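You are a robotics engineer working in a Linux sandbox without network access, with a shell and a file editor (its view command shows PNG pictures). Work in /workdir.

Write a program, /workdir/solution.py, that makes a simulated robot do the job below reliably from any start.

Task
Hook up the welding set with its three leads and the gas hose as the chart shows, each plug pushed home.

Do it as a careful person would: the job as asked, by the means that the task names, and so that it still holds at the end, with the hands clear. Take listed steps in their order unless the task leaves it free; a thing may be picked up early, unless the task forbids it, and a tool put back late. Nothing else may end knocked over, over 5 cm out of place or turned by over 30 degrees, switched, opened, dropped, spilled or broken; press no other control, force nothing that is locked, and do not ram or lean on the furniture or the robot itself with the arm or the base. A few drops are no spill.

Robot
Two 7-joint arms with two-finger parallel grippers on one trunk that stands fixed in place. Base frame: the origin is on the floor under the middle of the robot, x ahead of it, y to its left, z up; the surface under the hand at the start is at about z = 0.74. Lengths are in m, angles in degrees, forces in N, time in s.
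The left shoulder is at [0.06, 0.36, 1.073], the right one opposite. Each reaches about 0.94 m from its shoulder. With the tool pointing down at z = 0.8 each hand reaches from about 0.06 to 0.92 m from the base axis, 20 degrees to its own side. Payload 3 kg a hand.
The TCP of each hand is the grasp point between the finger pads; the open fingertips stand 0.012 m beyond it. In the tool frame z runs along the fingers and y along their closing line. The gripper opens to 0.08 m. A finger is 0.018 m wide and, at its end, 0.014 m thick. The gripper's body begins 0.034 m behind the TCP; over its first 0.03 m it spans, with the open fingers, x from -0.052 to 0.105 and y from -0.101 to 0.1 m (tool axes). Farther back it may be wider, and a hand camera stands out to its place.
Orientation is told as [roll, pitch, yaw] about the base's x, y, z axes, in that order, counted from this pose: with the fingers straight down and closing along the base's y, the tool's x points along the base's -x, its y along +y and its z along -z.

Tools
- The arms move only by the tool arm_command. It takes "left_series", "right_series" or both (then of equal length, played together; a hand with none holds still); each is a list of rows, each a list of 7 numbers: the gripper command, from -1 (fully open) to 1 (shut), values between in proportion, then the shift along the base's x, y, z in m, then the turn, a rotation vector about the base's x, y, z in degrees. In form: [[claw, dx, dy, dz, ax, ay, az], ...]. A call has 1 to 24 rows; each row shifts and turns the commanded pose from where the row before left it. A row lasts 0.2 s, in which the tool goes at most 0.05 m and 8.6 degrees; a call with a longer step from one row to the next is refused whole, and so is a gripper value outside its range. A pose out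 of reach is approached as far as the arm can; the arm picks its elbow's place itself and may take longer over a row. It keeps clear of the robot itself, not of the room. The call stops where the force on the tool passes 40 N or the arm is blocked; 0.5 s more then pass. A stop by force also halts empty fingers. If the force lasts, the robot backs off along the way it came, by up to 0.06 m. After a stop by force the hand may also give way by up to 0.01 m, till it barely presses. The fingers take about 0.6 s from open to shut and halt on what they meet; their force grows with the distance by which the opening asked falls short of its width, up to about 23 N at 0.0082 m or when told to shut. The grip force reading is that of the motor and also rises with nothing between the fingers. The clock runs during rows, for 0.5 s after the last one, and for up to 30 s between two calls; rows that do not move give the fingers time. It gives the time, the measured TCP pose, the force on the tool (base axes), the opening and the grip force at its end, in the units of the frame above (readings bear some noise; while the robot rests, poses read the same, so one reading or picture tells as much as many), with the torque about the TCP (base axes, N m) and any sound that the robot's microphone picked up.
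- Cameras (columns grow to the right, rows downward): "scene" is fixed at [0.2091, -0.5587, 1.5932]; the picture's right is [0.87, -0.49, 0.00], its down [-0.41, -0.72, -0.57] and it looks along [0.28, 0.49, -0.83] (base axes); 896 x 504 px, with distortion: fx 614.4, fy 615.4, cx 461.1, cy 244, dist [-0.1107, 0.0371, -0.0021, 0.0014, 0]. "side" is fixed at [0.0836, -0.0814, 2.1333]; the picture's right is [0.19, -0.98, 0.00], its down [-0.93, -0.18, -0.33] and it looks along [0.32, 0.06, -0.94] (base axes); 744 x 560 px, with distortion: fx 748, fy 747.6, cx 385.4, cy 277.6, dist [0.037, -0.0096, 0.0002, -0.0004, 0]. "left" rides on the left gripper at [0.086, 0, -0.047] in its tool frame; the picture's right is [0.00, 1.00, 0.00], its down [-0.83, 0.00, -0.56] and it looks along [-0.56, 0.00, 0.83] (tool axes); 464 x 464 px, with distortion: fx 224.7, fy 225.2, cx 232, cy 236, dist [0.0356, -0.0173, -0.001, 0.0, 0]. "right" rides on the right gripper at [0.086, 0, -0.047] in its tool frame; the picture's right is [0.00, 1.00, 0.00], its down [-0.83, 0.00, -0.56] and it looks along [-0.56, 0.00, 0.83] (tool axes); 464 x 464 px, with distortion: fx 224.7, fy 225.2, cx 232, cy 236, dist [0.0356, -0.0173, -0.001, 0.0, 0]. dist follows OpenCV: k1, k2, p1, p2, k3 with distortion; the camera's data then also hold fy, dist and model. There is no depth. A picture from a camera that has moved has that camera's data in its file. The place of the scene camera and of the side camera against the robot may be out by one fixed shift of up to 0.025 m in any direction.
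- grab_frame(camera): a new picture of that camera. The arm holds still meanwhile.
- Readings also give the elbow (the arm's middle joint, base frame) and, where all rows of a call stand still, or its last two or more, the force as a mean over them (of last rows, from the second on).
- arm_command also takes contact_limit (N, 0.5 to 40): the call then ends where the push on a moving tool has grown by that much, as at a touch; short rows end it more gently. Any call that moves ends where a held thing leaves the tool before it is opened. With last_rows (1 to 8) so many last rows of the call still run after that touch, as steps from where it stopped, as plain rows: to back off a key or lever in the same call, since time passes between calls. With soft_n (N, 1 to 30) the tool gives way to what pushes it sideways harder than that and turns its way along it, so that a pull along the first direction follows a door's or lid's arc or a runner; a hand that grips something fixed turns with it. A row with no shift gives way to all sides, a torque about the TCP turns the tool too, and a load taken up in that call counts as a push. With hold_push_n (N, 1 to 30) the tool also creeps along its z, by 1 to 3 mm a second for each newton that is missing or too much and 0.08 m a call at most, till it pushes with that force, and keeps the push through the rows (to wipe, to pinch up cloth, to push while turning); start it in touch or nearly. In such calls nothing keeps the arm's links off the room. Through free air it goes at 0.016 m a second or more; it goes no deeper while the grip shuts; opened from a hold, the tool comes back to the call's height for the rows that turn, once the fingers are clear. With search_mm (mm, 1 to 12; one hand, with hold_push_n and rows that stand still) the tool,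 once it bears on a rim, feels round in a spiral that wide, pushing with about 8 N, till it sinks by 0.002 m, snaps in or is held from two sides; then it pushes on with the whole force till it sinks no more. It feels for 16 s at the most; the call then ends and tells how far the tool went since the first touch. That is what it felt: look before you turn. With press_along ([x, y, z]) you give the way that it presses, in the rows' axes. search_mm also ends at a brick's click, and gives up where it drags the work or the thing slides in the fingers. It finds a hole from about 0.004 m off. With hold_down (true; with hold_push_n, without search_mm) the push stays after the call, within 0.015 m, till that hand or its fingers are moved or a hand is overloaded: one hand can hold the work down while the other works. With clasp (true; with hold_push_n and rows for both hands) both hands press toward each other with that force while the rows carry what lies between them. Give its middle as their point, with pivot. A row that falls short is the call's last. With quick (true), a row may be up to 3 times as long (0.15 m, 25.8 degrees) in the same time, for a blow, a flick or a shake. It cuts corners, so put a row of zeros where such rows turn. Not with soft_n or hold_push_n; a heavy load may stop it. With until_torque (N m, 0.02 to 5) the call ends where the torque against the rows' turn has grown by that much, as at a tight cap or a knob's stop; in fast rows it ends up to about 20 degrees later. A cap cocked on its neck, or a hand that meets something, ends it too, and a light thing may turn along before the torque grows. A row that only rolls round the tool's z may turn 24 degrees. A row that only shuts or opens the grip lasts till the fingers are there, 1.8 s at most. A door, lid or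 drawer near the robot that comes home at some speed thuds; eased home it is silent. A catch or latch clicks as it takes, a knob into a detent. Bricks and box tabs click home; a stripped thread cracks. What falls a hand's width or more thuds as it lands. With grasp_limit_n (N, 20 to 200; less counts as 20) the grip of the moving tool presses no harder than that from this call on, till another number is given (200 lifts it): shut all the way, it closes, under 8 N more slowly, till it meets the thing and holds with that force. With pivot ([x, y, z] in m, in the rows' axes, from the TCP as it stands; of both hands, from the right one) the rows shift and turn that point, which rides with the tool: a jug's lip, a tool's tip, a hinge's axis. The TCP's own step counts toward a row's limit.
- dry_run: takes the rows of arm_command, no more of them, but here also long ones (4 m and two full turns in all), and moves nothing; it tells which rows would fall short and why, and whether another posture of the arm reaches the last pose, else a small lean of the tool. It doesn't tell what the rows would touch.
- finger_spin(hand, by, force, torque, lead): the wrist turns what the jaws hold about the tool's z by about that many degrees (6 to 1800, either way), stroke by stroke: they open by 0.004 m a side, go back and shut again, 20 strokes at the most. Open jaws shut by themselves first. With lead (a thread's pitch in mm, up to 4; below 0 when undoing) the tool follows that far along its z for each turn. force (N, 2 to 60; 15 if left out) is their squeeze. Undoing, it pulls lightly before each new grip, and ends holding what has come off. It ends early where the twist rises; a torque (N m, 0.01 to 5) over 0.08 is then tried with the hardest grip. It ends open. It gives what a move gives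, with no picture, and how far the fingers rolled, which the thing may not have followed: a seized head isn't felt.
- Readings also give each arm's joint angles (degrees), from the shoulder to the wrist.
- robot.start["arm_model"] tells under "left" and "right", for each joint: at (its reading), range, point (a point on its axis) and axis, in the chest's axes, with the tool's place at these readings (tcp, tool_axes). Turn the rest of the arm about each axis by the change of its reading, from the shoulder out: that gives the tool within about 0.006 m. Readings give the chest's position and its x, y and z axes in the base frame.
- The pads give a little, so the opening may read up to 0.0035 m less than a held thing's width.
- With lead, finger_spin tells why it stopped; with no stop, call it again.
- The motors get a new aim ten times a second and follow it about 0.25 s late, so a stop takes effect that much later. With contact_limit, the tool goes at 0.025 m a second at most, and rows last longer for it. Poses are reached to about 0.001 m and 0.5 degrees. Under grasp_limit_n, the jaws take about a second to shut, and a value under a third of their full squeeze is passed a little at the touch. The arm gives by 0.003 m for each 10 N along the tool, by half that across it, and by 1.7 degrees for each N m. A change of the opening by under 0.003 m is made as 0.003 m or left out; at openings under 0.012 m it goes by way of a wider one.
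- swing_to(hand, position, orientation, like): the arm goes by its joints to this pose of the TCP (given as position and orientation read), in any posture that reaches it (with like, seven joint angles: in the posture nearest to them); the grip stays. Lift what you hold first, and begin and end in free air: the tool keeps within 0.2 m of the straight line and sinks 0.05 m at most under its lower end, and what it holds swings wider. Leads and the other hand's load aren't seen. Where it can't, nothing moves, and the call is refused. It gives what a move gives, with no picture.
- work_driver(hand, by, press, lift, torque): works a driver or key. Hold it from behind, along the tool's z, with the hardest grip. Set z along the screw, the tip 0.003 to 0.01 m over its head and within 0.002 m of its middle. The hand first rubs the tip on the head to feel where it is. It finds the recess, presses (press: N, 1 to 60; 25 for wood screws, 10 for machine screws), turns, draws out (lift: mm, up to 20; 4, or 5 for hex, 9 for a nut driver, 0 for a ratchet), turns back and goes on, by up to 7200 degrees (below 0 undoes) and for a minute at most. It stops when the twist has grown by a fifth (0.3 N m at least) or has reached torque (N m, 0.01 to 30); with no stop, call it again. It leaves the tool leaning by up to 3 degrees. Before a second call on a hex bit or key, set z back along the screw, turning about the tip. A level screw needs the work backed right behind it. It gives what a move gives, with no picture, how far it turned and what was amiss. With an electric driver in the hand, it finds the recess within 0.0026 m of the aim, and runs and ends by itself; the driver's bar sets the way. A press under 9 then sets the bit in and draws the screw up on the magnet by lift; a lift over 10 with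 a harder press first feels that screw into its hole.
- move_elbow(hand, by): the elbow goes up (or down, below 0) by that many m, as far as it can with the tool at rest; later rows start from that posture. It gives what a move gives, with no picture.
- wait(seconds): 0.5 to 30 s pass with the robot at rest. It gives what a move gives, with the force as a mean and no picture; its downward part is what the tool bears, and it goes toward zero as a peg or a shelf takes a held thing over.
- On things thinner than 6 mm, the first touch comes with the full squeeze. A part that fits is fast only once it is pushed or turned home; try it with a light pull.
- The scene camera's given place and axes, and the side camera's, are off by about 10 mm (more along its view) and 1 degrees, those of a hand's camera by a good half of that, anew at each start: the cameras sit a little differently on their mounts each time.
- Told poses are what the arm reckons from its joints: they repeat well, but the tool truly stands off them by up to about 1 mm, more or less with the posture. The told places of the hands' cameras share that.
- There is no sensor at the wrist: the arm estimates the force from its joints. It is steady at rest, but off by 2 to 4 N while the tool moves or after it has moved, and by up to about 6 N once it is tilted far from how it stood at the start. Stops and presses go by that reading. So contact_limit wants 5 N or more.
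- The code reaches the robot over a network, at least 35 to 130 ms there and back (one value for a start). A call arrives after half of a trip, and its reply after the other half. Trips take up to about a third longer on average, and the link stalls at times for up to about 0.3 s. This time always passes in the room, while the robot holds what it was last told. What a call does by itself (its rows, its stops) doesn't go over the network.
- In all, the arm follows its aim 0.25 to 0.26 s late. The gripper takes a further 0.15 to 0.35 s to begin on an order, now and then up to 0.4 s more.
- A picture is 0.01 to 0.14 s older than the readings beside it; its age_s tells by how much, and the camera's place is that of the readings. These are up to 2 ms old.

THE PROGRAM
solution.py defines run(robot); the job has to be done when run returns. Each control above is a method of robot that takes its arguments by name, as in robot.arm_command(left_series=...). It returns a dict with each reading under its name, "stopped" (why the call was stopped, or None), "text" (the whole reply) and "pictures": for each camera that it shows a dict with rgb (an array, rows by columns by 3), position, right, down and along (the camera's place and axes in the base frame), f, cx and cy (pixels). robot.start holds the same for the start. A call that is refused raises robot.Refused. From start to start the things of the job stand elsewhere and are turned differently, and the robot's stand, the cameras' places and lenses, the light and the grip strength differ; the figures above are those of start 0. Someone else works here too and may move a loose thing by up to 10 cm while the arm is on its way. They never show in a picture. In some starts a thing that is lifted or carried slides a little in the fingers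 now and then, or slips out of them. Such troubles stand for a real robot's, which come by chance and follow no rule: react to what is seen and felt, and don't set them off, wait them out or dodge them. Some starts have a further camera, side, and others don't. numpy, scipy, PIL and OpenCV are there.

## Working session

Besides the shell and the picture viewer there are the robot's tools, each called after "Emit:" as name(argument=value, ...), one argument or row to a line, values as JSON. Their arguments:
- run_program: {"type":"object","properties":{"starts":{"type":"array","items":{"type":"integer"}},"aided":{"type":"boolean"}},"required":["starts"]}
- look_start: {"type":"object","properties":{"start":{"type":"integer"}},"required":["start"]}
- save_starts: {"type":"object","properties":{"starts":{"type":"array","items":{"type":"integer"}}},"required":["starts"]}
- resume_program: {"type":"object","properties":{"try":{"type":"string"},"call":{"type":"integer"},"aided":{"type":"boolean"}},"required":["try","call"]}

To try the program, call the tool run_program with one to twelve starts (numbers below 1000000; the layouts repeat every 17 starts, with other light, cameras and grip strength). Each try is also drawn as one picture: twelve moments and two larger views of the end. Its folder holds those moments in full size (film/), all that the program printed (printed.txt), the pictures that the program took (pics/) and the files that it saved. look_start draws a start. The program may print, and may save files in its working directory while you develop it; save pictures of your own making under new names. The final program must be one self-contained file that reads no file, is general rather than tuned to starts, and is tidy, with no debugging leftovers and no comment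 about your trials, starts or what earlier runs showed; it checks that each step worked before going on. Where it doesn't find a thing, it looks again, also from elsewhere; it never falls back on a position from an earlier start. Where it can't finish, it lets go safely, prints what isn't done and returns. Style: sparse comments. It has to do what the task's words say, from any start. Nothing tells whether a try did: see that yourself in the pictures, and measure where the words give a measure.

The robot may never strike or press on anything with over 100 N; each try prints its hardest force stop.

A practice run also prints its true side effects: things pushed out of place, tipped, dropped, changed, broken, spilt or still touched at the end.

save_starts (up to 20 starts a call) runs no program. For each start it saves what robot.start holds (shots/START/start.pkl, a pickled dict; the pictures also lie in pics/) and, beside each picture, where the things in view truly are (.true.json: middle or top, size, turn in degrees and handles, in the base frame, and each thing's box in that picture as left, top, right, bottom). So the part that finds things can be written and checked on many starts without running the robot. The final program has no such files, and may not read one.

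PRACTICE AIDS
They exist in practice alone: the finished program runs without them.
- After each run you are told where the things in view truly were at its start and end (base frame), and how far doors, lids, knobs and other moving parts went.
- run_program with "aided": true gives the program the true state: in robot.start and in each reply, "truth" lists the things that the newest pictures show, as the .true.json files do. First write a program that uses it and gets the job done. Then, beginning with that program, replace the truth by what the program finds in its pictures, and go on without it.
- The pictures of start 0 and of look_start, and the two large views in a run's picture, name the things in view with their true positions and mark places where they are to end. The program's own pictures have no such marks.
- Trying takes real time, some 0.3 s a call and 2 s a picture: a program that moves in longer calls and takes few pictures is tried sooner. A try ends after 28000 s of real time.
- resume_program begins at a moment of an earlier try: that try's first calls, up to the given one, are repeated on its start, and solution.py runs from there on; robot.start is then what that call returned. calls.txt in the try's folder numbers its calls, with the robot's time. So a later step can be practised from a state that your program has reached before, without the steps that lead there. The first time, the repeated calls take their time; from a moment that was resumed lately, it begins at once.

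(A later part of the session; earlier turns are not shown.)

```bash
cd /workdir && cat src/f_plan.py src/g_job.py
```

```text
# The set, the scene and the hand's room in it

KNOB_TOPS = {1: 0.067, 3: 0.067, 4: 0.058, 6: 0.058}
CAMERA_CORNER, FINGER_CORNERS = np.array([0.095, 0, -0.046]), np.array([[0.009, 0, 0.0126], [-0.009, 0, 0.0126]])
HAND_SHAPE = np.concatenate([part.reshape(-1, 3) for part in (
    grid([-0.052], np.linspace(-0.0155, 0.0155, 3), [-0.0445, -0.06, -0.079]),
    grid([-0.04], np.linspace(-0.0155, 0.0155, 3), [-0.0445]),
    grid([-0.02, 0.02], np.linspace(-0.101, 0.101, 15), [-0.037]),
    grid([-0.03], np.linspace(-0.101, 0.101, 15), [-0.055, -0.075, -0.1]),
    grid([-0.009], [-0.035, 0.035], [-0.02, 0.012]))])


class Panel:
    """The welding set's front: its sockets, their leads and the blocks that the hands keep out of."""

    def __init__(self, sockets, wiring):
        self.sockets, self.wiring = sockets, wiring
        self.spans = {colour: [k for k, other in enumerate(wiring) if other == colour] for colour in COLOURS}
        self.x, self.y, self.z = sockets.mean(0)
        self.bench = self.z - SOCKET_RISE
        blocks = [self.block(1, 6, 0.04, 0, -0.05, 0.14), self.block(0, 7, 0.05, 0, -0.05, 0.05)]
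        blocks += [self.block(k, k, 0.014, 0.012, top - 0.026, top) for k, top in KNOB_TOPS.items()]
        blocks += [self.block(7, 7, 0.02, -0.015, 0, 0.12), self.block(7, 7, 0.2, 0.4, -0.05, 0.01) - (0, 0.355, 0)]
        self.blocks = np.array(blocks)

    def block(self, first, last, beside, proud, bottom, top):
        return np.array([[self.x - proud, self.sockets[last, 1] - beside, self.z + bottom],
                         [self.x + 0.3, self.sockets[first, 1] + beside, self.z + top]])

    def room(self, pose):
        """How far the hand stays off the set, and its camera off the bench."""
        place, axes = pose
        points = (place + HAND_SHAPE @ axes.T)[:, None]
        gap = np.maximum(self.blocks[:, 0] - points, points - self.blocks[:, 1]).max(-1).min()
        return min(gap, (place + axes @ CAMERA_CORNER)[2] - self.bench - 0.008)

    def lowest(self, axes):
        """The TCP's height with the fingertips just over the bench."""
        return self.bench + 0.0012 - (FINGER_CORNERS @ axes.T)[:, 2].min()

    def encloses(self, colour, socket):
        return self.spans[colour][0] < socket < self.spans[colour][1]

    def in_loop(self, colour, point, margin=0.0):
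        """Whether a point lies within the loop that this lead makes once it is plugged in."""
        left, right = self.sockets[self.spans[colour], 1]
        half = (left - right) / 2
        aside, out = abs(point[1] - right - half) / (half + margin), abs(self.x - point[0]) / (0.22 - half / 2 + margin)
        return aside ** 2.6 + out ** 2.6 < 1


class Scene:
    """What a scan showed: the leads as points, the sockets with a plug in them and the loose plugs."""

    def __init__(self, views, panel, least=0.55):
        self.views = views
        cells, origin = carve(views, panel)
        self.points = {colour: origin + np.argwhere(cells[colour]) * CELL for colour in COLOURS}
        self.plugged = {k for k, colour in enumerate(panel.wiring) if fills(self.points[colour], panel.sockets[k])}
        self.loose = []
        for colour, span in panel.spans.items():
            filled = [panel.sockets[k] for k in span if k in self.plugged]
            for plug in find_plugs(views, colour, cells[colour], origin, filled, least) if len(filled) < 2 else []:
                inside = [k for k in span if np.linalg.norm(plug.face - panel.sockets[k]) < 0.007]
                self.plugged.update(inside)
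                if not inside:
                    self.loose.append(settled(plug, panel))

    def others(self, colour):
        return np.concatenate([points for other, points in self.points.items() if other != colour])

    def on_end(self, plug):
        """Which of its lead's points belong to a plug or to the cable behind it."""
        own = self.points[plug.colour]
        along = (own - plug.face) @ plug.way
        aside = np.linalg.norm((own - plug.face - along[:, None] * plug.way) * (1, 1, 0.6), axis=1)
        inside = (aside < 0.017) & (along < 0.025) & (along > -0.1)
        for spot, _ in self.cable(plug):
            inside |= np.linalg.norm(own - spot, axis=1) < 0.012
        return inside

    def around(self, *plugs):
        """Points of everything near the first plug but these plugs' ends of their leads."""
        keep = {colour: np.ones(len(points), bool) for colour, points in self.points.items()}
        for plug in plugs:
            keep[plug.colour] &= ~self.on_end(plug)
        return near(np.concatenate([self.points[colour][keep[colour]] for colour in COLOURS]), plugs[0].middle, 0.28)

    def cable(self, plug):
        """Points along the cable behind a plug, each with the cable's direction towards the plug."""
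        spot, way, trail = plug.face - PLUG_LENGTH * plug.way, plug.way, []
        for _ in range(16):
            ahead = near(self.points[plug.colour], spot - 0.01 * way, 0.008)
            if len(ahead) < 8:
                break
            spot, way = ahead.mean(0), unit(way + unit(spot - ahead.mean(0)))
            trail.append((spot, way))
        return trail

    def pinned(self, plug):
        """The first other lead that hides the cable behind a plug, and how many steps back."""
        trail = self.cable(plug) or [(plug.face - PLUG_LENGTH * plug.way, plug.way)]
        spots = [spot for spot, _ in trail] + [trail[-1][0] - step * trail[-1][1] for step in (0.008, 0.016)]
        seen = sum(view.sample(view.leads, np.array([spots]))[0] for view in self.views)
        hidden = np.argwhere(seen > 0.25 * (seen.sum(1, keepdims=True) + 1))
        return next(((COLOURS[k], steps) for steps, k in hidden if COLOURS[k] != plug.colour), (None, math.inf))


def backed_off(pose, distance):
    return pose[0] - distance * pose[1][:, 2], pose[1]


def between(pose, goal, share):
    spin = Rotation.from_rotvec(twist_between(pose[1], goal[1]) * share, degrees=True).as_matrix()
    return pose[0] + (goal[0] - pose[0]) * share, spin @ pose[1]


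def approach(pose):
    hover = backed_off(pose, 0.065)
    return [(hover[0] + (-0.02, 0, 0.1), pose[1]), hover]


def crowding(points, pose, width):
    """How much lead lies in the way of the fingers, and a little of how much lies under the hand."""
    x, y, z = ((points - pose[0]) @ pose[1]).T
    fingers = (np.abs(x) < 0.013) & (np.abs(y) < width / 2 + 0.016) & (z < 0.016)
    body = (np.abs(x) < 0.028) & (np.abs(y) < 0.1) & (z < -0.037)
    camera = (x > 0.028) & (x < 0.105) & (np.abs(y) < 0.022) & (z < -0.046)
    return fingers.sum() / 60 + (body.sum() + camera.sum()) / 1500


def covering(points, plug):
    """How much lead stands over a plug's front, where lifting the plug would lift it too."""
    ahead, aside, above = ((points - plug.face) @ turn(UP, plug.yaw)).T
    return np.sum((np.abs(ahead + 0.003) < 0.022) & (np.abs(aside) < 0.014) & (above > 0.018)) / 80


def crowding_along(points, pose, goal, width):
    steps = int(np.linalg.norm(goal[0] - pose[0]) / 0.02) + 1
    return max(crowding(points, between(pose, goal, step / steps), width) for step in range(1, steps + 1))


# Looking

SURVEY_POSES = [(-0.15, 0.10, 0.11, -30, 5, 0), (-0.14, 0.0, 0.08, 0, 22, 0), (-0.16, -0.10, 0.11, 30, 5, 0),
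                (-0.15, -0.06, 0.11, 0, 10, -30), (-0.15, 0.06, 0.11, 0, 10, 30), (-0.10, 0.0, 0.18, 0, -15, 0)]
SCAN_POSES = [(0.02, 0.19, -25), (-0.13, 0.10, -10), (0.0, 0.0, -25), (-0.13, -0.10, -10), (0.02, -0.19, -25)]
SCAN_SHIFTS = [(0, 0), (-0.03, 0.045), (-0.06, -0.045)]
SHOULDER, SCAN_REACH = np.array([0.06, 0.36, 1.073]), 0.68


def find_row(arms):
    """Rough places of the sockets, seen from well above the bench, or None."""
    spots = []
    for x, y, z in ((0.42, 0.17, 1.02), (0.5, 0.27, 1.02), (0.38, 0.1, 0.98)):
        for hand in HANDS:
            arms.follow(hand, [(np.array([x, y * SIDE[hand], z]), attitude(tilt=5))])
            spots += spot_sockets(arms.look(hand), 0.45, 0.85)
            arms.park(hand)
        if len(spots) >= 6 and len(merge_sockets(spots)) >= 6:
            return merge_sockets(spots)
    return None


def survey(arms, row):
    """Measures all the sockets from close by and corrects the hand cameras' mounts by them."""
    views = []
    for inward in (0.16, 0.1, 0.22):
        x, z = np.median(row[:, 0]), TABLE_Z + SOCKET_RISE
        for hand, y in zip(HANDS, (row[0, 1] - inward, row[-1, 1] + inward)):
            side = SIDE[hand]
            for dx, dy, dz, yaw, tilt, lean in SURVEY_POSES:
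                arms.follow(hand, [(np.array([x + dx, y + side * dy, z + dz]), attitude(side * yaw, tilt, side * lean))])
                views.append(arms.look(hand))
            arms.park(hand)
        for _ in range(2):
            row = merge_sockets(list(row) + [spot for view in views for spot in spot_sockets(view, x - 0.03, x + 0.03)])
            sockets, arms.mount = adjust(views, row)
            if len(sockets) == 2 * len(COLOURS):
                return sockets
    return None


def read_wiring(arms, sockets):
    middle = sockets.mean(0)
    hands = HANDS if middle[1] > 0 else HANDS[::-1]
    for (dx, dy, dz), hand in itertools.product(((-0.04, 0, 0.29), (-0.09, 0.05, 0.26), (0, -0.05, 0.32)), hands):
        arms.follow(hand, [(middle + (dx, dy, dz), attitude(tilt=45))])
        wiring = read_chart(arms.look(hand), sockets)
        arms.park(hand)
        if wiring:
            return wiring
    return None


def find_panel(arms):
    row = find_row(arms)
    sockets = None if row is None else survey(arms, row)
    wiring = None if sockets is None else read_wiring(arms, sockets)
    return Panel(sockets, wiring) if wiring else None


def within_reach(hand, place):
    outward = (place - SHOULDER * (1, SIDE[hand], 1)) * (1, 1, 0)
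    return place - outward * max(0.0, 1 - SCAN_REACH / np.linalg.norm(outward))


def scan(arms, panel, misses):
    """Pictures the bench from above; after a miss from elsewhere, and accepting plugs that show less well."""
    shift, views = SCAN_SHIFTS[misses % len(SCAN_SHIFTS)], []
    for dx, dy, tilt in SCAN_POSES:
        middle = np.array([panel.x + dx + shift[0], panel.y + dy + shift[1], panel.z + 0.17])
        poses = {hand: (within_reach(hand, middle + (0, 0.23 * SIDE[hand], 0)), attitude(tilt=tilt)) for hand in HANDS}
        if not arms.move_both(poses):
            arms.park(*HANDS)
            arms.move_both(poses)
        views += [paint(arms.look(hand), panel) for hand in HANDS]
    arms.park(*HANDS)
    return Scene(views, panel, max(0.55 - 0.06 * misses, 0.37))


# The whole job

ROUNDS = 48


def choose(arms, jobs, panel, tried):
    """The cheapest job that a hand can reach with something to spare, and that hand."""
    options = []
    for job, hand in itertools.product(jobs, HANDS):
        across = -SIDE[hand] * (job.path()[0][0][1] + panel.sockets[job.socket, 1])
        options.append((job.cost + 0.2 * across + 0.5 * tried[job.socket, hand, job.tilt], hand, job))
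    options.sort(key=lambda option: option[0])
    for spare in (1.0, 0.0):
        for _, hand, job in options[:80]:
            path = job.path()
            harder = [(place - 0.008 * spare * AHEAD, axes @ turn((0, 1, 0), -2.0 * spare)) for place, axes in path]
            if arms.reaches(hand, harder) and arms.reaches(hand, path):
                return hand, job
    return None, None


def hook_up(arms, panel, seated):
    """Looks and does the best job, over and over; keeps the sockets whose plugs are home in seated."""
    tried, misses = Counter(), 0
    for _ in range(ROUNDS):
        scene = scan(arms, panel, misses)
        log_scene(arms, scene, panel)  #dev
        seated &= scene.plugged
        if len(seated) == len(panel.sockets) or misses > 5:
            return
        planner = Planner(scene, panel, tried)
        jobs = planner.jobs([socket for socket in scene.plugged - seated if tried[Seating, socket] < 4])
        log_jobs(jobs)  #dev
        hand, job = choose(arms, jobs, panel, tried)
        if job is None:
            tried.update([(Insertion, socket) for socket in planner.targets.values()] * 2)
            misses += 1
            continue
        log('JOB', hand, job_text(job))  #dev
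        pops, home = arms.heard["pop"], job.perform(arms, hand)
        if arms.heard["pop"] > pops:
            seated.clear()
        if home:
            seated.add(job.socket)
        else:
            tried.update([(type(job), job.socket), (job.socket, hand, job.tilt), job.manner])
        log('RESULT', job.socket, job.socket in seated)  #dev
        arms.park(hand)


def run(robot):
    arms, panel, seated = Arms(robot), None, set()
    try:
        arms.park(*HANDS)
        panel = find_panel(arms)
        if panel:
            hook_up(arms, panel, seated)
    except robot.Refused as refusal:
        print("The robot refused a move:", refusal)
        for hand in HANDS:
            leave(arms, hand, 0.04)
    if panel is None:
        print("Not done: the sockets or the chart could not be made out, so nothing is plugged in.")
        return
    undone = [f"socket {k + 1} ({colour})" for k, colour in enumerate(panel.wiring) if k not in seated]
    print("Not done, from the left: " + ", ".join(undone) if undone else "All plugs are home.")
    log('END', sorted(seated))  #dev
```

```bash
cd /workdir && cat src/f2_jobs.py
```

```text
# Jobs: each has a socket that it serves, a cost, a path for the hand and a way to perform it

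GRIP_BACKS, GRIP_RISE, STANDOFF = (0.028, 0.033, 0.037), 0.007, 0.007
CABLE_GAP, YIELD = 0.009, 0.0004


def leave(arms, hand, width):
    """Lets go and draws the hand back and up, trying other ways out where something holds it."""
    arms.jaws(hand, width)
    if arms.squeeze(hand) > 0.6:
        arms.jaws(hand, 0.07)
    place, axes = backed_off((arms.place(hand), arms.axes(hand)), 0.06)
    for aside in (0, 0.03, -0.03, 0.06, -0.06):
        way_out = place + aside * axes[:, 1]
        if arms.follow(hand, [(way_out, axes), (way_out + 0.03 * UP, axes)], 0.02, contact_limit=15):
            arms.set_jaws(hand, 0.08)
            if arms.follow(hand, [(way_out + (-0.01, 0, 0.1), axes)], 0.02, contact_limit=15):
                break
        arms.jaws(hand, 0.06)


def descend(arms, hand, pose):
    """Brings the fingers from the hover down to a pose; tells whether they got there."""
    return arms.follow(hand, [backed_off(pose, 0.025)], 0.02, contact_limit=15) and arms.feel(hand, [pose], 0.005, 12)


def push(arms, hand, panel, farthest, hardest, home=math.inf):
    """Pushes ahead ever harder, within these limits; tells whether the plug snapped in or stands firm beyond home."""
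    snaps, stroke, aim, firm = arms.heard["snap"], 0.0025 * AHEAD, arms.place(hand)[0], False
    for _ in range(14):
        place, axes = arms.place(hand), arms.axes(hand)
        if -arms.force(hand)[0] > hardest:
            firm = place[0] > home
            break
        if arms.heard["snap"] > snaps or place[0] > farthest or panel.room((place + stroke, axes)) < -0.001:
            break
        aim += stroke[0]
        if not arms.nudge(hand, stroke, 0.001):
            return place[0] > home or arms.heard["snap"] > snaps
    arms.nudge(hand, min(arms.place(hand)[0] - aim, 0) * AHEAD, 0.004)
    return firm or arms.heard["snap"] > snaps


def ease(arms, hand, unloaded):
    """Gives way sideways and up or down until the hand bears about the same as when it was free."""
    for _ in range(3):
        load = (arms.force(hand) - unloaded) * (0, 1, 1)
        if np.linalg.norm(load) > 3:
            arms.nudge(hand, load * YIELD, 0.002)


class Seating:
    """Pushes a plug that sticks in its socket home from behind, with the fingers round the cable."""
    manner = None

    def __init__(self, socket, tilt, panel):
        self.socket, self.tilt, self.panel = socket, tilt, panel
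        self.width = 2 * PLUG_RADIUS[panel.wiring[socket]] + 0.008
        self.behind = (panel.sockets[socket] + (-0.068, 0, 0.005), attitude(0, tilt))
        self.last = (panel.sockets[socket] + (-0.044, 0, 0.005), self.behind[1])

    def path(self):
        return approach(self.behind) + [self.behind, self.last]

    def press(self, arms, hand, hardest, home=math.inf):
        arms.jaws(hand, CABLE_GAP)
        if arms.opening(hand) > CABLE_GAP + 0.006:
            return False
        arms.follow(hand, [between(self.behind, self.last, 0.3)], 0.003, contact_limit=8)
        return push(arms, hand, self.panel, self.last[0][0], hardest, home)

    def perform(self, arms, hand):
        arms.set_jaws(hand, self.width)
        home = (arms.follow(hand, approach(self.behind)) and descend(arms, hand, self.behind)
                and self.press(arms, hand, 35, self.behind[0][0] + 0.0125))
        leave(arms, hand, self.width + 0.006)
        return home


class Grip:
    """A way to take a plug, so far back from its face; tilt is the hand's once the plug is level, twist turns the plug."""

    def __init__(self, plug, back, tilt, twist, play, panel):
        self.back = back  #dev
        self.plug, self.tilt, self.twist = plug, tilt, twist
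        self.width = 2 * PLUG_RADIUS[plug.colour] + play + 0.035 * abs(math.sin(math.radians(twist)))
        axes, level = attitude(plug.yaw + twist, tilt + plug.pitch), attitude(plug.yaw + twist, plug.pitch)
        way, up = -level[:, 0], -level[:, 2]
        axis_point = plug.face - back * plug.way
        self.pose = (axis_point + up * max(GRIP_RISE, (panel.lowest(axes) - axis_point[2]) / up[2]), axes)
        self.face = axis_point + back * way
        self.shut_at(self.pose[0])

    def shut_at(self, place):
        self.face_in_hand = (self.face - place) @ self.pose[1] * (1, 0, 1)

    def holding(self, face):
        """The hand's pose that has the plug level, pointing ahead, with its face here."""
        axes = attitude(0, self.tilt)
        return face - axes @ self.face_in_hand, axes


class Insertion:
    """Takes a loose plug, carries it to its socket, feels for the hole and pushes it home."""
    manner = None

    def __init__(self, grip, socket, panel):
        self.grip, self.socket, self.tilt, self.panel = grip, socket, grip.tilt, panel
        self.pin = PIN_LENGTH[grip.plug.colour]
        self.seating = Seating(socket, grip.tilt, panel)
        self.rise = 0.003

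    def pose_at(self, distance):
        return self.grip.holding(self.panel.sockets[self.socket] - distance * AHEAD)

    def carry(self):
        (place, axes), ready = self.grip.pose, self.pose_at(self.pin + STANDOFF)
        height, x = max(ready[0][2] + self.rise, place[2] + 0.02), ready[0][0] - 0.012
        return [(np.array([min(place[0], x), place[1], place[2] + 0.015]), axes),
                (np.array([min(place[0], x), place[1], height]), axes),
                (np.array([x, ready[0][1], height]), ready[1]), ready]

    def clear_of(self, points):
        """Carries the plug over the leads that stand in its way."""
        if crowding_along(points, *self.carry()[1:3], 0.025) > 0.8:
            self.rise = 0.034

    def path(self):
        return approach(self.grip.pose) + [self.grip.pose] + self.carry() + [self.pose_at(0), self.seating.behind]

    def holds(self, arms, hand):
        return abs(arms.opening(hand) - 2 * PLUG_RADIUS[self.grip.plug.colour] + 0.0005) < 0.003

    def take(self, arms, hand):
        """Checks from close by that the plug still lies there, and grips it."""
        grip = self.grip
        arms.set_jaws(hand, grip.width)
        if not (arms.follow(hand, approach(grip.pose)) and shows_plug(paint(arms.look(hand), self.panel), grip.plug)
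                and descend(arms, hand, grip.pose)):
            return False
        arms.jaws(hand, 0)
        grip.shut_at(arms.place(hand))
        return self.holds(arms, hand)

    def find_hole(self, arms, hand):
        """Feels for the socket with the pin and slides it in as far as it goes easily."""
        arms.follow(hand, [self.pose_at(self.pin + 0.003)], 0.004, contact_limit=8)
        sank = not arms.play({hand: arms.rest(hand, 3)}, hold_push_n=8, search_mm=5, press_along=AHEAD.tolist())
        log('  found', self.grip.plug.colour, hand, ((arms.place(hand) - self.pose_at(0)[0]) * 1000).round(1))  #dev
        short = self.pose_at(0)[0][0] - arms.place(hand)[0]
        return self.holds(arms, hand) and -0.002 < short < (self.pin - 0.004 if sank else 0.007)

    def push_home(self, arms, hand):
        if push(arms, hand, self.panel, self.pose_at(0)[0][0] + 0.001, 20):
            return True
        log('  from behind')  #dev
        arms.jaws(hand, self.seating.width + 0.006)
        return arms.feel(hand, [self.seating.behind], 0.005, 12) and self.seating.press(arms, hand, 32)

    def put_back(self, arms, hand):
        """Lays the held plug back about where it lay."""
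        lifted, raised = self.carry()[:2]
        place, axes = arms.place(hand), arms.axes(hand)
        clear = (np.array([min(place[0], self.carry()[2][0][0]), *place[1:]]), axes)
        arms.follow(hand, [clear, (np.array([*clear[0][:2], raised[0][2]]), axes), raised], 0.02, contact_limit=15)
        arms.follow(hand, [(np.array([*arms.place(hand)[:2], lifted[0][2] - 0.012]), arms.axes(hand))], 0.005, contact_limit=7)

    def perform(self, arms, hand):
        home, snaps = False, arms.heard["snap"]
        if self.take(arms, hand):
            arrived, unloaded = arms.feel(hand, self.carry(), 0.02, 15), arms.force(hand)
            if arrived and self.holds(arms, hand) and self.find_hole(arms, hand) or arms.heard["snap"] > snaps:
                ease(arms, hand, unloaded)
                home = arms.heard["snap"] > snaps or self.push_home(arms, hand)
            elif self.holds(arms, hand):
                self.put_back(arms, hand)
        leave(arms, hand, max(arms.opening(hand), self.seating.width + 0.006))
        return home


class Tug:
    """Draws a plug by its cable to where it can be taken or out of another's way; lifts it off what it hangs on."""
    width = 0.022

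    def __init__(self, socket, plug, pose, tilt, shift, spin, panel):
        self.socket, self.pose, self.tilt, self.shift, self.spun = socket, pose, tilt, shift, turn(UP, spin)
        self.manner = (socket, plug.colour, round(yaw_of(shift) / 60) % 6)
        rest = panel.bench + PLUG_RADIUS[plug.colour]
        self.moved = Plug(plug.colour, np.array([*self.moves(plug.face)[:2], rest]), heading(plug.yaw + spin))
        hangs = plug.middle[2] > rest + 0.008
        lift, axes = (0.03 if hangs else 0.003) * UP, self.spun @ pose[1]
        self.drawn = [(pose[0] + lift, pose[1]), (pose[0] + lift + shift, axes)]
        if hangs:
            self.drawn.append((np.array([*(pose[0] + shift)[:2], panel.lowest(axes) + 0.012]), axes))

    def moves(self, points):
        return self.pose[0] + self.shift + (points - self.pose[0]) @ self.spun.T

    def path(self):
        return approach(self.pose) + [self.pose] + self.drawn + [backed_off(self.drawn[-1], 0.06)]

    def perform(self, arms, hand):
        arms.set_jaws(hand, self.width)
        if arms.follow(hand, approach(self.pose)) and descend(arms, hand, self.pose):
            arms.jaws(hand, 0)
            if arms.opening(hand) > CABLE_RADIUS:
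                arms.follow(hand, self.drawn, 0.01, contact_limit=10)
        leave(arms, hand, max(arms.opening(hand), self.width))
        return False


# Planning

def capped(cost):
    return cost if cost < 1 else 1 + 0.8 * math.log(cost)


class Planner:
    """Lists what can be done next in a scene; tried counts the earlier jobs that left a socket undone."""

    def __init__(self, scene, panel, tried):
        self.scene, self.panel, self.filled, self.tried = scene, panel, scene.plugged, tried
        self.done = [colour for colour, span in panel.spans.items() if self.filled.issuperset(span)]
        self.targets = {plug: self.socket_for(plug) for plug in scene.loose}
        self.pins = {plug: scene.pinned(plug) for plug in scene.loose}

    def socket_for(self, plug):
        sockets = [k for k in self.panel.spans[plug.colour] if k not in self.filled]
        mates = [other.middle[1] for other in self.scene.loose if other.colour == plug.colour and other is not plug]
        return sockets[0] if plug.middle[1] > (mates[0] if mates else self.scene.points[plug.colour][:, 1].mean()) else sockets[-1]

    def waits(self, socket):
        """A lead must be in before those that it encloses, or it would get hooked under them."""
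        return any(self.panel.encloses(colour, socket) for colour in COLOURS if colour not in self.done)

    def fenced(self, plug, socket):
        """Whether a plug lies inside a plugged lead's loop while its socket is outside."""
        return any(self.panel.in_loop(colour, plug.middle) and not self.panel.encloses(colour, socket) for colour in self.done)

    def twist_cost(self, plug):
        """Of two leads that are twisted round each other, the end that lies on top goes first."""
        for upper, lower in itertools.permutations(self.pins, 2):
            (on_upper, far), (on_lower, close) = self.pins[upper], self.pins[lower]
            if (on_upper, on_lower) == (lower.colour, upper.colour) and far > close and plug.colour in (on_upper, on_lower):
                return 0.0 if plug is upper else 3.0
        return 0.0

    def order_cost(self, plug, socket):
        """A begun lead is finished first, and a lead goes after those whose plugs it would cover."""
        panel, (left, right) = self.panel, self.panel.spans[plug.colour]
        if left in self.filled or right in self.filled:
            return -0.6
        covered = sum(panel.in_loop(plug.colour, other.face - GRIP_BACKS[0] * other.way, 0.035) for other, its_socket in self.targets.items()
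                      if other.colour != plug.colour and not panel.encloses(plug.colour, its_socket))
        outward = (panel.sockets[socket, 1] - plug.face[1]) * (1 if socket == left else -1)
        return 0.5 * covered - 2.0 * np.clip(outward, -0.15, 0.15) - 0.1 * (right - left)

    def insertions(self, plug, socket):
        panel, points, jobs = self.panel, self.scene.around(plug), []
        for tilt, twist in itertools.product((28, 23, 18, 12), (0, -10, 10, -20, 20)):
            options = []
            for back, play in itertools.product(GRIP_BACKS, (0.02, 0.008)):
                job = Insertion(Grip(plug, back, tilt, twist, play, panel), socket, panel)
                if panel.room(job.grip.pose) > 0.002 and panel.room(job.pose_at(0)) > 0.001:
                    crowded = capped(covering(points, plug) + crowding(points, job.grip.pose, job.grip.width))
                    job.cost = (crowded + (0.4 + 0.3 * crowded) * self.tried[Insertion, socket] + 2.0 * self.fenced(plug, socket)
                                + 0.015 * (28 - tilt) + 30 * (back - GRIP_BACKS[0]) + 0.002 * twist ** 2 + 15 * (0.02 - play))
                    options.append(job)
            jobs += sorted(options, key=lambda job: job.cost)[:1]
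        for job in jobs:
            job.clear_of(self.scene.others(plug.colour))
        return jobs

    def place_cost(self, plug, socket, points):
        """How badly a plug would lie among these points for being taken and plugged in."""
        grip, points = Grip(plug, GRIP_BACKS[0], 25, 0, 0.03, self.panel), near(points, plug.middle, 0.13)
        off = plug.face - self.panel.sockets[socket] + 0.06 * AHEAD
        return (capped(0.7 * (crowding(points, grip.pose, grip.width) + covering(points, plug))) + 2.0 * self.fenced(plug, socket)
                + 3.0 * (self.panel.room(grip.pose) < 0.01) + 4.0 * np.linalg.norm(off[:2]) + (plug.yaw / 70) ** 2)

    def stays(self, plug, moved):
        """Whether a plug would stay put: its lead springs back when drawn wide from its other socket."""
        anchors = [self.panel.sockets[k, 1] for k in self.panel.spans[plug.colour] if k in self.filled]
        return all(abs(moved.middle[1] - y) < max(abs(plug.middle[1] - y), 0.13) for y in anchors)

    def tugs(self, plug, wanted):
        """Tugs on a plug's cable that make the wanted plug, be it this one or a neighbour, easier to take."""
        panel, socket, jobs = self.panel, self.targets[wanted], []
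        end, rest = self.scene.points[plug.colour][self.scene.on_end(plug)], self.scene.around(plug)
        raised = rest[rest[:, 2] > panel.bench + 0.02]
        about = self.scene.around(wanted, plug)
        before = self.place_cost(wanted, socket, self.scene.around(wanted)) + 0.2 * self.tried[Insertion, socket]
        shifts = [length * heading(way) for length in (0.03, 0.055, 0.085) for way in range(0, 360, 30)]
        spins = {0.0, round(float(np.clip(-plug.yaw, -30, 30)), -1)}
        for (lever, (spot, way)), tilt in itertools.product(list(enumerate(self.scene.cable(plug)))[1::2], (0, 20)):
            axes = attitude((yaw_of(way) + 90) % 180 - 90, tilt)
            place = spot - 0.009 * axes[:, 2]
            pose = (np.array([*place[:2], max(place[2], panel.lowest(axes))]), axes)
            cost = crowding(rest, pose, Tug.width) + 0.02 * lever
            if cost > 4 or panel.room(pose) < 0.003 or spot[0] < panel.x - BENCH_DEPTH:
                continue
            options = []
            for shift, spin in itertools.product(shifts, spins):
                job = Tug(socket, plug, pose, tilt, shift, spin, panel)
                job.source = plug  #dev
                moved, way_gone = job.moved, (job.moved.middle - plug.middle) * (1, 1, 0)
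                if panel.room(job.drawn[-1]) < 0.003 or moved.face[0] < panel.x - 0.22:
                    continue
                after = own = self.place_cost(moved, self.targets[plug], rest)
                if plug is not wanted:
                    after = self.place_cost(wanted, socket, np.concatenate([about, job.moves(end)]))
                futile = after > before - 0.3 or not self.stays(plug, moved)
                swept = sum(len(near(rest, plug.middle + share * way_gone, 0.015)) for share in (0.4, 0.7))
                job.cost = (0.9 + cost + after + 0.4 * own * (plug is not wanted) + 2.5 * futile
                            + 0.4 * self.tried[Tug, socket] + 0.6 * self.tried[job.manner]
                            + capped(swept / 300) + 1.2 * lever * abs(np.cross(way_gone, way)[2])
                            + crowding_along(raised, *job.drawn[:2], 0.012))
                options.append(job)
            jobs += sorted(options, key=lambda job: job.cost)[:2]
        return jobs

    def seatings(self, socket):
        jobs = [Seating(socket, tilt, self.panel) for tilt in (28, 23, 18)]
        for job in jobs:
            job.cost = -1.0 + 0.03 * (28 - job.tilt) + self.tried[Seating, socket]
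        return jobs

    def jobs(self, unseated):
        jobs = [job for socket in unseated for job in self.seatings(socket)]
        for plug, socket in self.targets.items():
            if self.waits(socket):
                continue
            options = self.insertions(plug, socket)
            if min((job.cost for job in options), default=math.inf) > 1.2:
                for other in self.targets:
                    if other is plug or np.linalg.norm(other.middle - plug.middle) < 0.12:
                        options += self.tugs(other, plug)
            for job in options:
                job.cost += self.order_cost(plug, socket) + self.twist_cost(plug)
            jobs += options
        return jobs
```

```bash
cd /workdir && cat src/b_sockets.py src/b2_chart.py src/c_leads.py src/z_dev.py
```

```text
# Sockets: a brass ring inside a printed white ring

RING_RADIUS, BRASS_RADIUS, HOLE_RADII = 0.0159, 0.0097, (0.0042, 0.0064)
AHEAD = np.array([1.0, 0.0, 0.0])


def socket_pattern(step, blur, hole):
    half = int(round(0.0185 / step))
    fine = (np.arange(-half * 4 - 1.5, half * 4 + 2)) * step / 4
    radius = np.hypot(*np.meshgrid(fine, fine))
    pattern = ((np.abs(radius - RING_RADIUS) < 0.00065) | ((radius > hole) & (radius < BRASS_RADIUS)))
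    pattern = cv2.resize(pattern.astype(np.float32), (2 * half + 1,) * 2, interpolation=cv2.INTER_AREA)
    return cv2.GaussianBlur(pattern, (0, 0), blur / step)


def panel_grid(middle, normal, across, upward):
    left = np.cross(UP, normal)
    return middle + across[None, :, None] * left + upward[:, None, None] * UP


def brightness(view):
    return view.rgb[..., :2].astype(np.float32).mean(-1)


def centre_socket(view, guess, normal, reach):
    """Match quality and picture position of the socket that is expected near guess."""
    step, pixel = 0.0005, view.project(guess)
    if not view.shows(pixel, 12):
        return 0.0, pixel
    blur = 0.7 * np.linalg.norm(guess - view.place) / view.focal
    patterns = [socket_pattern(step, blur, hole) for hole in HOLE_RADII]
    half = len(patterns[0]) // 2 + int(reach / step)
    span = np.arange(-half, half + 1) * step
    patch = view.sample(brightness(view), panel_grid(guess, normal, span, span))
    match = max((cv2.matchTemplate(patch, pattern, cv2.TM_CCOEFF_NORMED) for pattern in patterns), key=np.max)
    row, col = np.unravel_index(match.argmax(), match.shape)
    if not (0 < row < len(match) - 1 and 0 < col < len(match) - 1):
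        return 0.0, pixel
    offset = []
    for index, (a, b, c) in ((col, match[row, col - 1:col + 2]), (row, match[row - 1:row + 2, col])):
        offset.append((index - len(match) // 2 + 0.5 * (a - c) / min(a - 2 * b + c, -1e-9)) * step)
    point = panel_grid(guess, normal, np.array(offset[:1]), np.array(offset[1:]))[0, 0]
    return float(match[row, col]), view.project(point)


def spot_sockets(view, nearest, farthest):
    """Rough places of the sockets in a picture that lie between these x."""
    step, height, gray = 0.00125, TABLE_Z + SOCKET_RISE, brightness(view)
    xs, ys = np.arange(nearest, farthest, 0.002), np.arange(-0.4, 0.4, step)
    scores = []
    for x in xs:
        middle = np.array([x, view.place[1], height])
        pattern = socket_pattern(step, 0.8 * np.linalg.norm(middle - view.place) / view.focal, np.mean(HOLE_RADII))
        span = (np.arange(len(pattern)) - len(pattern) // 2) * step
        strip = view.sample(gray, panel_grid(middle, AHEAD, ys, span))
        scores.append(np.pad(cv2.matchTemplate(strip, pattern, cv2.TM_CCOEFF_NORMED)[0], len(pattern) // 2))
    scores = np.array(scores)
    peaks = (scores == ndimage.maximum_filter(scores, (19, 29))) & (scores > 0.6)
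    rough = [np.array([xs[i], view.place[1] + ys[j], height]) for i, j in zip(*np.nonzero(peaks))]
    return [point for point in rough if centre_socket(view, point, AHEAD, 0.003)[0] > 0.78]


def merge_sockets(points):
    """Sightings merged into one row, from left to right."""
    points = np.array(points)
    points = points[np.abs(points[:, 0] - np.median(points[:, 0])) < 0.045]
    points = points[np.argsort(-points[:, 1])]
    groups = np.split(points, np.nonzero(-np.diff(points[:, 1]) > 0.025)[0] + 1)
    return np.array([np.median(group, 0) for group in groups])


def row_normal(sockets):
    slope = np.polyfit(sockets[:, 1], sockets[:, 0], 1)[0]
    return unit([1.0, -slope, 0.0])


def adjust(views, sockets):
    """Fits the sockets' places and both cameras' mounts to all sightings; keeps the sockets that were seen often."""
    mounts = {hand: np.zeros(6) for hand in HANDS}
    spread = np.array([0.006] * 3 + [0.012] * 3)
    for reach, least in ((0.016, 0.7), (0.004, 0.82)):
        normal = AHEAD if reach > 0.01 else row_normal(sockets)
        seen = []
        for view in views:
            view.remount(mounts[view.hand])
            found = [(k, *centre_socket(view, socket, normal, reach)) for k, socket in enumerate(sockets)]
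            found = [(k, pixel) for k, quality, pixel in found if quality > least]
            if found:
                seen.append((view, [k for k, _ in found], np.array([pixel for _, pixel in found])))
        first = sockets

        def errors(values):
            points = values[12:].reshape(-1, 3)
            parts = [values[:6] / spread, values[6:12] / spread, (points - first).ravel() / 0.03]
            for view, which, pixels in seen:
                view.remount(values[:6] if view.hand == HANDS[0] else values[6:12])
                scale = np.linalg.norm(points[which] - view.place, axis=1)[:, None] / view.focal
                parts.append(((view.project(points[which]) - pixels) / (0.3 + 0.0004 / scale)).ravel())
            return np.concatenate(parts)

        start = np.concatenate([mounts[hand] for hand in HANDS] + [sockets.ravel()])
        fit = least_squares(errors, start, loss="soft_l1", f_scale=2.0, x_scale=0.001)
        mounts = dict(zip(HANDS, (fit.x[:6], fit.x[6:12])))
        sockets = fit.x[12:].reshape(-1, 3)
    sightings = Counter(k for _, which, _ in seen for k in which)
    log('sockets', sockets, sightings, np.sqrt(np.mean(fit.fun ** 2)), mounts)  #dev
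    return sockets[[sightings[k] >= 4 for k in range(len(sockets))]], mounts


# Chart: one coloured stroke under each socket's name, spaced like the sockets

def ink_name(tint):
    red, green, blue = np.log(tint + 0.05)
    strengths = {"red": red - green, "yellow": green - blue, "blue": blue - red, "black": 0.35}
    return max(strengths, key=strengths.get)


def read_chart(view, sockets):
    """The colour of the lead for each socket, or None."""
    middle = sockets.mean(0)
    sheet = grid([middle[0] + 0.25], middle[1] + np.arange(0.35, -0.35, -0.001), middle[2] + np.arange(0.1, 0.45, 0.002))
    picture = view.sample(view.rgb, sheet[0].swapaxes(0, 1)).astype(np.float32) + 4
    tints = picture / cv2.morphologyEx(picture, cv2.MORPH_CLOSE, np.ones((1, 21), np.uint8))
    spacing = (sockets[:, 1] - sockets[0, 1]) / (sockets[-1, 1] - sockets[0, 1])
    votes = Counter()
    for row in tints:
        columns, _ = find_peaks(1 - row.min(1), height=0.45, prominence=0.3, distance=9)
        names = [ink_name(row[column]) for column in columns]
        for first in range(len(columns) - len(sockets) + 1):
            spots, wiring = columns[first:first + len(sockets)], tuple(names[first:first + len(sockets)])
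            fits = np.abs((spots - spots[0]) / (spots[-1] - spots[0]) - spacing).max() < 0.04
            if fits and sorted(wiring) == sorted(COLOURS * 2):
                votes[wiring] += 1
    return next((wiring for wiring, count in votes.most_common(1) if count >= 3), None)


# Leads: colour against the bench top, carved out in space; plugs by their outline

PLUG_RADIUS = {"black": 0.010, "red": 0.010, "yellow": 0.0095, "blue": 0.0085}
PIN_LENGTH = {"black": 0.014, "red": 0.014, "yellow": 0.011, "blue": 0.015}
BODY_LENGTH, PLUG_LENGTH, CABLE_RADIUS = 0.0325, 0.0425, 0.0035
FINGER_SLOPE, EDGE = 0.26, 0.0014
CELL, BENCH_DEPTH = 0.002, 0.29


def disc(radius):
    return cv2.getStructuringElement(cv2.MORPH_ELLIPSE, (2 * radius + 1,) * 2)


def bench_colour(view, panel):
    zone = grid(panel.x - np.arange(0.02, 0.25, 0.005), panel.y + np.arange(-0.45, 0.45, 0.005), [TABLE_Z])[:, :, 0]
    pixels = view.project(zone)
    seen = view.shows(pixels, 2) & (pixels[..., 1] < view.lens[1, 2] + FINGER_SLOPE * view.focal)
    return np.median(view.sample(view.rgb, zone)[seen], 0) if seen.any() else np.median(view.rgb, (0, 1))


def paint(view, panel):
    """Adds to a view how much each pixel shows of each lead, and where it surely shows none."""
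    level = np.log(cv2.GaussianBlur(view.rgb.astype(np.float32), (0, 0), 0.6) + 2) - np.log(bench_colour(view, panel) + 2)
    warm, cool, light = level[..., 0] - level[..., 1], level[..., 2] - level[..., 1], level[..., 1]
    red = ramp(warm, 0.2, 0.55)
    yellow = ramp(-cool, 0.2, 0.55) * (1 - red)
    grey = ramp(cool - warm - 0.2 * light, 0.17, 0.41) * ramp(-light, -0.05, 0.1) * (1 - red) * (1 - yellow)
    blue = ramp(cool - warm + 0.3 * light, 0.45, 0.85)
    fringe = cv2.dilate(blue, disc(2))
    blue, black = np.maximum(blue, fringe * ramp(cool - warm, 0.2, 0.6)), grey * (1 - fringe)
    clear = 1 - np.clip(red + yellow + blue + black, 0, 1)
    rays = view.rays()
    ground_x = view.place[0] + rays[..., 0] * (TABLE_Z - view.place[2]) / np.minimum(rays[..., 2], -1e-3)
    on_bench = np.abs(ground_x - panel.x + BENCH_DEPTH / 2) < BENCH_DEPTH / 2
    wood = ((clear > 0.7) & (np.hypot(warm, cool) < 0.2) & on_bench).astype(np.uint8)
    backed = cv2.morphologyEx(cv2.morphologyEx(wood, cv2.MORPH_OPEN, disc(2)), cv2.MORPH_CLOSE, disc(30))
    free = (np.arange(len(rays)) < view.lens[1, 2] + FINGER_SLOPE * view.focal)[:, None]
    shares = (np.dstack([black * backed * (ground_x > panel.x - BENCH_DEPTH), red, yellow, blue]) * free[..., None]).astype(np.float32)
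    view.leads, view.clear = shares * backed[..., None], (clear * free).astype(np.float32)
    view.signed = {colour: shares[..., k] - view.clear for k, colour in enumerate(COLOURS)}
    return view


def carve(views, panel):
    """For each colour the cells that all pictures agree its lead fills, and the cells' origin."""
    origin = np.array([panel.x - 0.36, panel.y - 0.52, TABLE_Z + 0.003])
    shape = (180, 520, 45)
    filled = np.zeros((len(COLOURS),) + shape, bool)
    for level in range(shape[2]):
        votes, doubts = np.zeros(shape[:2] + (len(COLOURS),), np.float32), np.zeros(shape[:2], np.float32)
        for view in views:
            plane = np.array([[0, CELL, 0], [CELL, 0, 0], origin + level * CELL * UP - view.place]).T
            warp = dict(M=view.lens @ view.axes.T @ plane, dsize=shape[1::-1], flags=cv2.INTER_LINEAR | cv2.WARP_INVERSE_MAP)
            votes += cv2.warpPerspective(view.leads, **warp)
            doubts += cv2.warpPerspective(view.clear, **warp)
        filled[..., level] = np.moveaxis(votes > 1.7 + 4 * doubts[..., None], -1, 0)
    for cells in filled:
        labels, _ = ndimage.label(cells, np.ones((3, 3, 3)))
        cells &= (np.bincount(labels.ravel()) >= 60)[labels]
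    return dict(zip(COLOURS, filled)), origin


class Plug:
    """face is the middle of the body's front, way points along the pin."""

    def __init__(self, colour, face, way, quality=0.0):
        self.colour, self.face, self.way, self.quality = colour, face, way, quality
        self.middle = face - way * BODY_LENGTH / 2
        self.yaw, self.pitch = yaw_of(way), math.degrees(math.asin(way[2]))


def outline(radius, faces, ways, eye):
    """Points on the plugs' outlines as seen from eye, and the outward directions there."""
    sight = faces - ways * BODY_LENGTH / 2 - eye
    sight /= np.linalg.norm(sight, axis=1)[:, None]
    across = np.cross(ways, sight)
    across /= np.linalg.norm(across, axis=1)[:, None]
    onward = np.cross(sight, across)
    rim = np.cross(across, ways) * -np.sign(np.sum(ways * sight, 1))[:, None]
    spots, outward = [], []
    for side in (across, -across):
        for back in np.linspace(0.002, BODY_LENGTH, 6):
            spots.append(faces - back * ways + radius * side)
            outward.append(side)
        for angle in (0.6, 0.8, 1.0):
            spots.append(faces + radius * (math.cos(angle) * side + math.sin(angle) * rim))
            outward.append(onward)
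        for angle in (0.35, 0.7):
            normal = math.cos(angle) * side - math.sin(angle) * onward
            spots.append(faces - BODY_LENGTH * ways + radius * normal)
            outward.append(normal)
    return np.stack(spots, 1), np.stack(outward, 1)


def match_plugs(views, colour, faces, ways):
    """How well each of these plug poses fits the pictures, up to about 1."""
    spine = faces[:, None] + ways[:, None] * np.array([-0.01, -0.025, -0.043, -0.049, -0.055, 0.021, 0.026])[:, None]
    total, known = np.zeros(len(faces)), np.zeros(len(faces))
    for view in views:
        spots, outward = outline(PLUG_RADIUS[colour], faces, ways, view.place)
        inside = view.sample(view.signed[colour], np.hstack([spots - EDGE * outward, spine[:, :5]]))
        outside = view.sample(view.signed[colour], np.hstack([spots + EDGE * outward, spine[:, 5:]]))
        total += inside.sum(1) - outside.sum(1)
        known += np.abs(inside).sum(1) + np.abs(outside).sum(1)
    return total / (0.75 * known + 0.25 * known.max() + 10)


def fit_plug(views, colour, middle, yaw, pitch=0.0, spread=(0.004, 15.0)):
    """The plug pose near this one that fits the pictures best."""
    random = np.random.default_rng(0)
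    mean = np.array([*middle, yaw, pitch])
    scatter = np.diag(np.array([spread[0]] * 3 + [spread[1]] * 2) ** 2)
    for _ in range(14):
        tries = random.multivariate_normal(mean, scatter, 160)
        tries[0] = mean
        turned, raised = np.radians(tries[:, 3]), np.radians(tries[:, 4])
        ways = np.c_[np.cos(turned) * np.cos(raised), np.sin(turned) * np.cos(raised), np.sin(raised)]
        faces = tries[:, :3] + ways * BODY_LENGTH / 2
        scores = match_plugs(views, colour, faces, ways)
        best = tries[np.argsort(-scores)[:24]]
        scatter = 0.25 * scatter + 0.75 * (best - mean).T @ (best - mean) / len(best)
        mean = best.mean(0)
    return Plug(colour, faces[0], ways[0], float(scores[0]))


def settled(plug, panel):
    """A plug whose front seems to rest on the bench, put exactly there."""
    rest = panel.bench + PLUG_RADIUS[plug.colour]
    if plug.face[2] > rest + 0.0035:
        return plug
    way = plug.way if plug.pitch < -6 and plug.middle[2] > rest + 0.001 else heading(plug.yaw)
    return Plug(plug.colour, np.array([*plug.face[:2], rest]), way, plug.quality)


def spread_out(plugs, count):
    """The best of these plugs that do not overlap."""
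    chosen = []
    for plug in sorted(plugs, key=lambda plug: -plug.quality):
        if len(chosen) < count and all(np.linalg.norm(plug.middle - other.middle) > 0.018 for other in chosen):
            chosen.append(plug)
    return chosen


def split_lump(views, colour, spots):
    """Plugs that lie too close together to stand out singly, tried at these spots in all directions."""
    random = np.random.default_rng(0)
    middles = random.choice(spots, 4000) + random.uniform(-CELL, CELL, (4000, 3))
    ways = np.array([heading(yaw) for yaw in random.uniform(-180, 180, 4000)])
    faces = middles + ways * BODY_LENGTH / 2
    guesses = [Plug(colour, *guess) for guess in zip(faces, ways, match_plugs(views, colour, faces, ways))]
    return [fit_plug(views, colour, guess.middle, guess.yaw + flip, spread=(0.002, 8.0))
            for guess in spread_out(guesses, 3) for flip in (0, 180)]


def find_plugs(views, colour, cells, origin, filled, least):
    """The plugs of a lead that fit the pictures at least so well, but for those in the filled sockets."""
    def loose(middle):
        return all(np.linalg.norm(middle + 0.025 * AHEAD - socket) > 0.022 for socket in filled)

    bulk = ndimage.gaussian_filter(cells[::2, ::2, ::2].astype(np.float32), 0.005 / (2 * CELL), mode="constant")
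    peaks = np.argwhere((bulk == ndimage.maximum_filter(bulk, 11)) & (bulk > 0.3))
    middles = [origin + peak * 2 * CELL for peak in sorted(peaks, key=lambda index: -bulk[tuple(index)])]
    points, solid, found = origin + np.argwhere(cells) * CELL, origin + np.argwhere(bulk > 0.5) * 2 * CELL, []
    for middle in list(filter(loose, middles))[:6]:
        yaw = yaw_of(np.linalg.eigh(np.cov(near(points, middle, 0.03)[:, :2].T))[1][:, -1])
        seeing = [view for view in views if view.shows(view.project(middle))]
        fits = [fit_plug(seeing, colour, middle, yaw + flip) for flip in (0, 180)]
        lump = near(solid, middle, 0.04)
        if len(lump) > 20 and max(fit.quality for fit in fits) < 0.72:
            fits += split_lump(seeing, colour, lump)
        found += [fit for fit in fits if fit.quality > least and loose(fit.middle)]
    return spread_out(found, 2 - len(filled))


def fills(points, socket):
    """Whether a lead's points make up a plug's body right before this socket."""
    ahead, aside = np.abs(points[:, 0] - socket[0] + 0.032), np.linalg.norm(points[:, 1:] - socket[1:], axis=1)
    return np.sum((ahead < 0.008) & (aside < 0.008)) > 220


def shows_plug(view, plug):
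    shifts = grid([0], np.linspace(-0.002, 0.002, 3), np.linspace(-0.002, 0.004, 4)).reshape(-1, 3) @ turn(UP, plug.yaw).T
    quality = match_plugs([view], plug.colour, plug.face + shifts, np.tile(plug.way, (len(shifts), 1))).max()
    log('  close %.2f' % quality)  #dev
    return quality > 0.25


import pickle, time, sys, os
np.set_printoptions(precision=4, suppress=True, linewidth=200)
DEV = {'calls': 0, 'scan': 0, 'log': None}
def log(*a):
    if DEV['log'] is None: DEV['log'] = open('log.txt', 'w') if 'run_offline' not in os.environ else sys.stdout
    print(*a, file=DEV['log'], flush=True)
def log_call(arms, name, a, r):
    hands = [h for h in HANDS if h + '_series' in a] or [a.get('hand')]
    extra = [l for l in r['text'].split('\n') if l.strip() and (not l.startswith(('left', 'right', 'chest', 'time', 'stop')) or 'short' in l)]
    h = hands[0] or 'left'
    if len(hands) == 1 and (r[h + '_position'][2] < 0.9 or r['stopped']) or r['stopped'] or extra:
        log('     t%.1f' % r['time_s'], h[0], np.array(r[h + '_position']), r[h + '_orientation'], 'F', r[h + '_ft_force'], 'o', r[h + '_opening'], r[h + '_finger_force'], (r['stopped'] or '')[:95], extra or '')
def plug_text(p): return '%s %s y%.0f p%.1f q%.2f' % (p.colour, p.face.round(4), p.yaw, p.pitch, p.quality)
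def job_text(j):
    if isinstance(j, Seating): return 'SEAT %d tilt %d cost %.2f' % (j.socket, j.tilt, j.cost)
    if isinstance(j, Tug): return 'TUG %s->%d cost %.2f tilt %d at %s by %s to %s' % (plug_text(j.source), j.socket, j.cost, j.tilt, j.pose[0].round(3), (j.drawn[-1][0] - j.pose[0]).round(3), plug_text(j.moved))
    g = j.grip
    return '%s->%d cost %.2f tilt %d b%.0f twist %d w %.3f rise %.3f' % (plug_text(g.plug), j.socket, j.cost, g.tilt, g.back * 1000, g.twist, g.width, j.rise)
def log_jobs(jobs):
    seen = []
    for j in sorted(jobs, key=lambda j: j.cost):
        key = (type(j), j.socket, id(getattr(j, 'source', None)))
        if key not in seen: seen.append(key); log('   opt', job_text(j))
def picture(scene, panel):
    xs = np.arange(panel.x + 0.02, panel.x - 0.33, -0.00125); ys = np.arange(panel.y + 0.48, panel.y - 0.48, -0.00125)
    G = grid(xs, ys, [0.76])[:, :, 0]; best = np.full(G.shape[:2], -1.0); out = np.zeros(G.shape, np.uint8)
    for v in scene.views:
        p = v.project(G); d = G - v.place; w = -d[..., 2] / np.linalg.norm(d, axis=-1)
        w[~v.shows(p, 2) | (p[..., 1] > 295)] = -2
        m = w > best; out[m] = v.sample(v.rgb, G)[m]; best[m] = w[m]
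    hull = np.full(G.shape, 255, np.uint8); side = np.full((75, G.shape[1], 3), 225, np.uint8)
    px = lambda q: (np.clip((ys[0] - q[..., 1]) / 0.00125, 0, len(ys) - 2).astype(int), np.clip((xs[0] - q[..., 0]) / 0.00125, 0, len(xs) - 2).astype(int))
    COL = {'black': (60, 60, 60), 'red': (255, 0, 0), 'yellow': (220, 200, 0), 'blue': (0, 80, 255)}
    P = np.concatenate([np.c_[p, np.tile(COL[c], (len(p), 1))] for c, p in scene.points.items()]); P = P[np.argsort(P[:, 2])]
    c, r = px(P); zr = np.clip((0.833 - P[:, 2]) / 0.00125, 0, 73).astype(int); f = ramp(P[:, 2:3], 0.765, 0.785) * 0.55
    for i in (0, 1):
        for j in (0, 1): hull[r + i, c + j] = P[:, 3:] * (1 - f) + 255 * f; side[zr + i, c + j] = P[:, 3:]
    for p in scene.loose:
        t = lambda q: tuple(map(int, px(q)))
        cv2.arrowedLine(hull, t(p.face - p.way * .04), t(p.face + p.way * .014), (0, 200, 0), 1)
        cv2.putText(hull, '%.2f' % p.quality, t(p.face + [-.02, -.012, 0]), 0, .4, (0, 120, 0), 1)
    return out[:, :, ::-1].copy(), np.vstack([hull, side])[:, :, ::-1].copy()
def log_scene(arms, scene, panel):
    k = DEV['scan']; DEV['scan'] += 1
    log('SCAN', k, 't', arms.state['time_s'], 'plugged', sorted(scene.plugged))
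    for p in scene.loose: log('   loose', plug_text(p))
    a, b = picture(scene, panel); cv2.imwrite('scan%02d.jpg' % k, a); cv2.imwrite('hull%02d.png' % k, b)
    pickle.dump(dict(sockets=panel.sockets, wiring=panel.wiring, mount=arms.mount, places=[(v.hand, v.told_place) for v in scene.views], time=arms.state['time_s']), open('scan%02d.pkl' % k, 'wb'))
```

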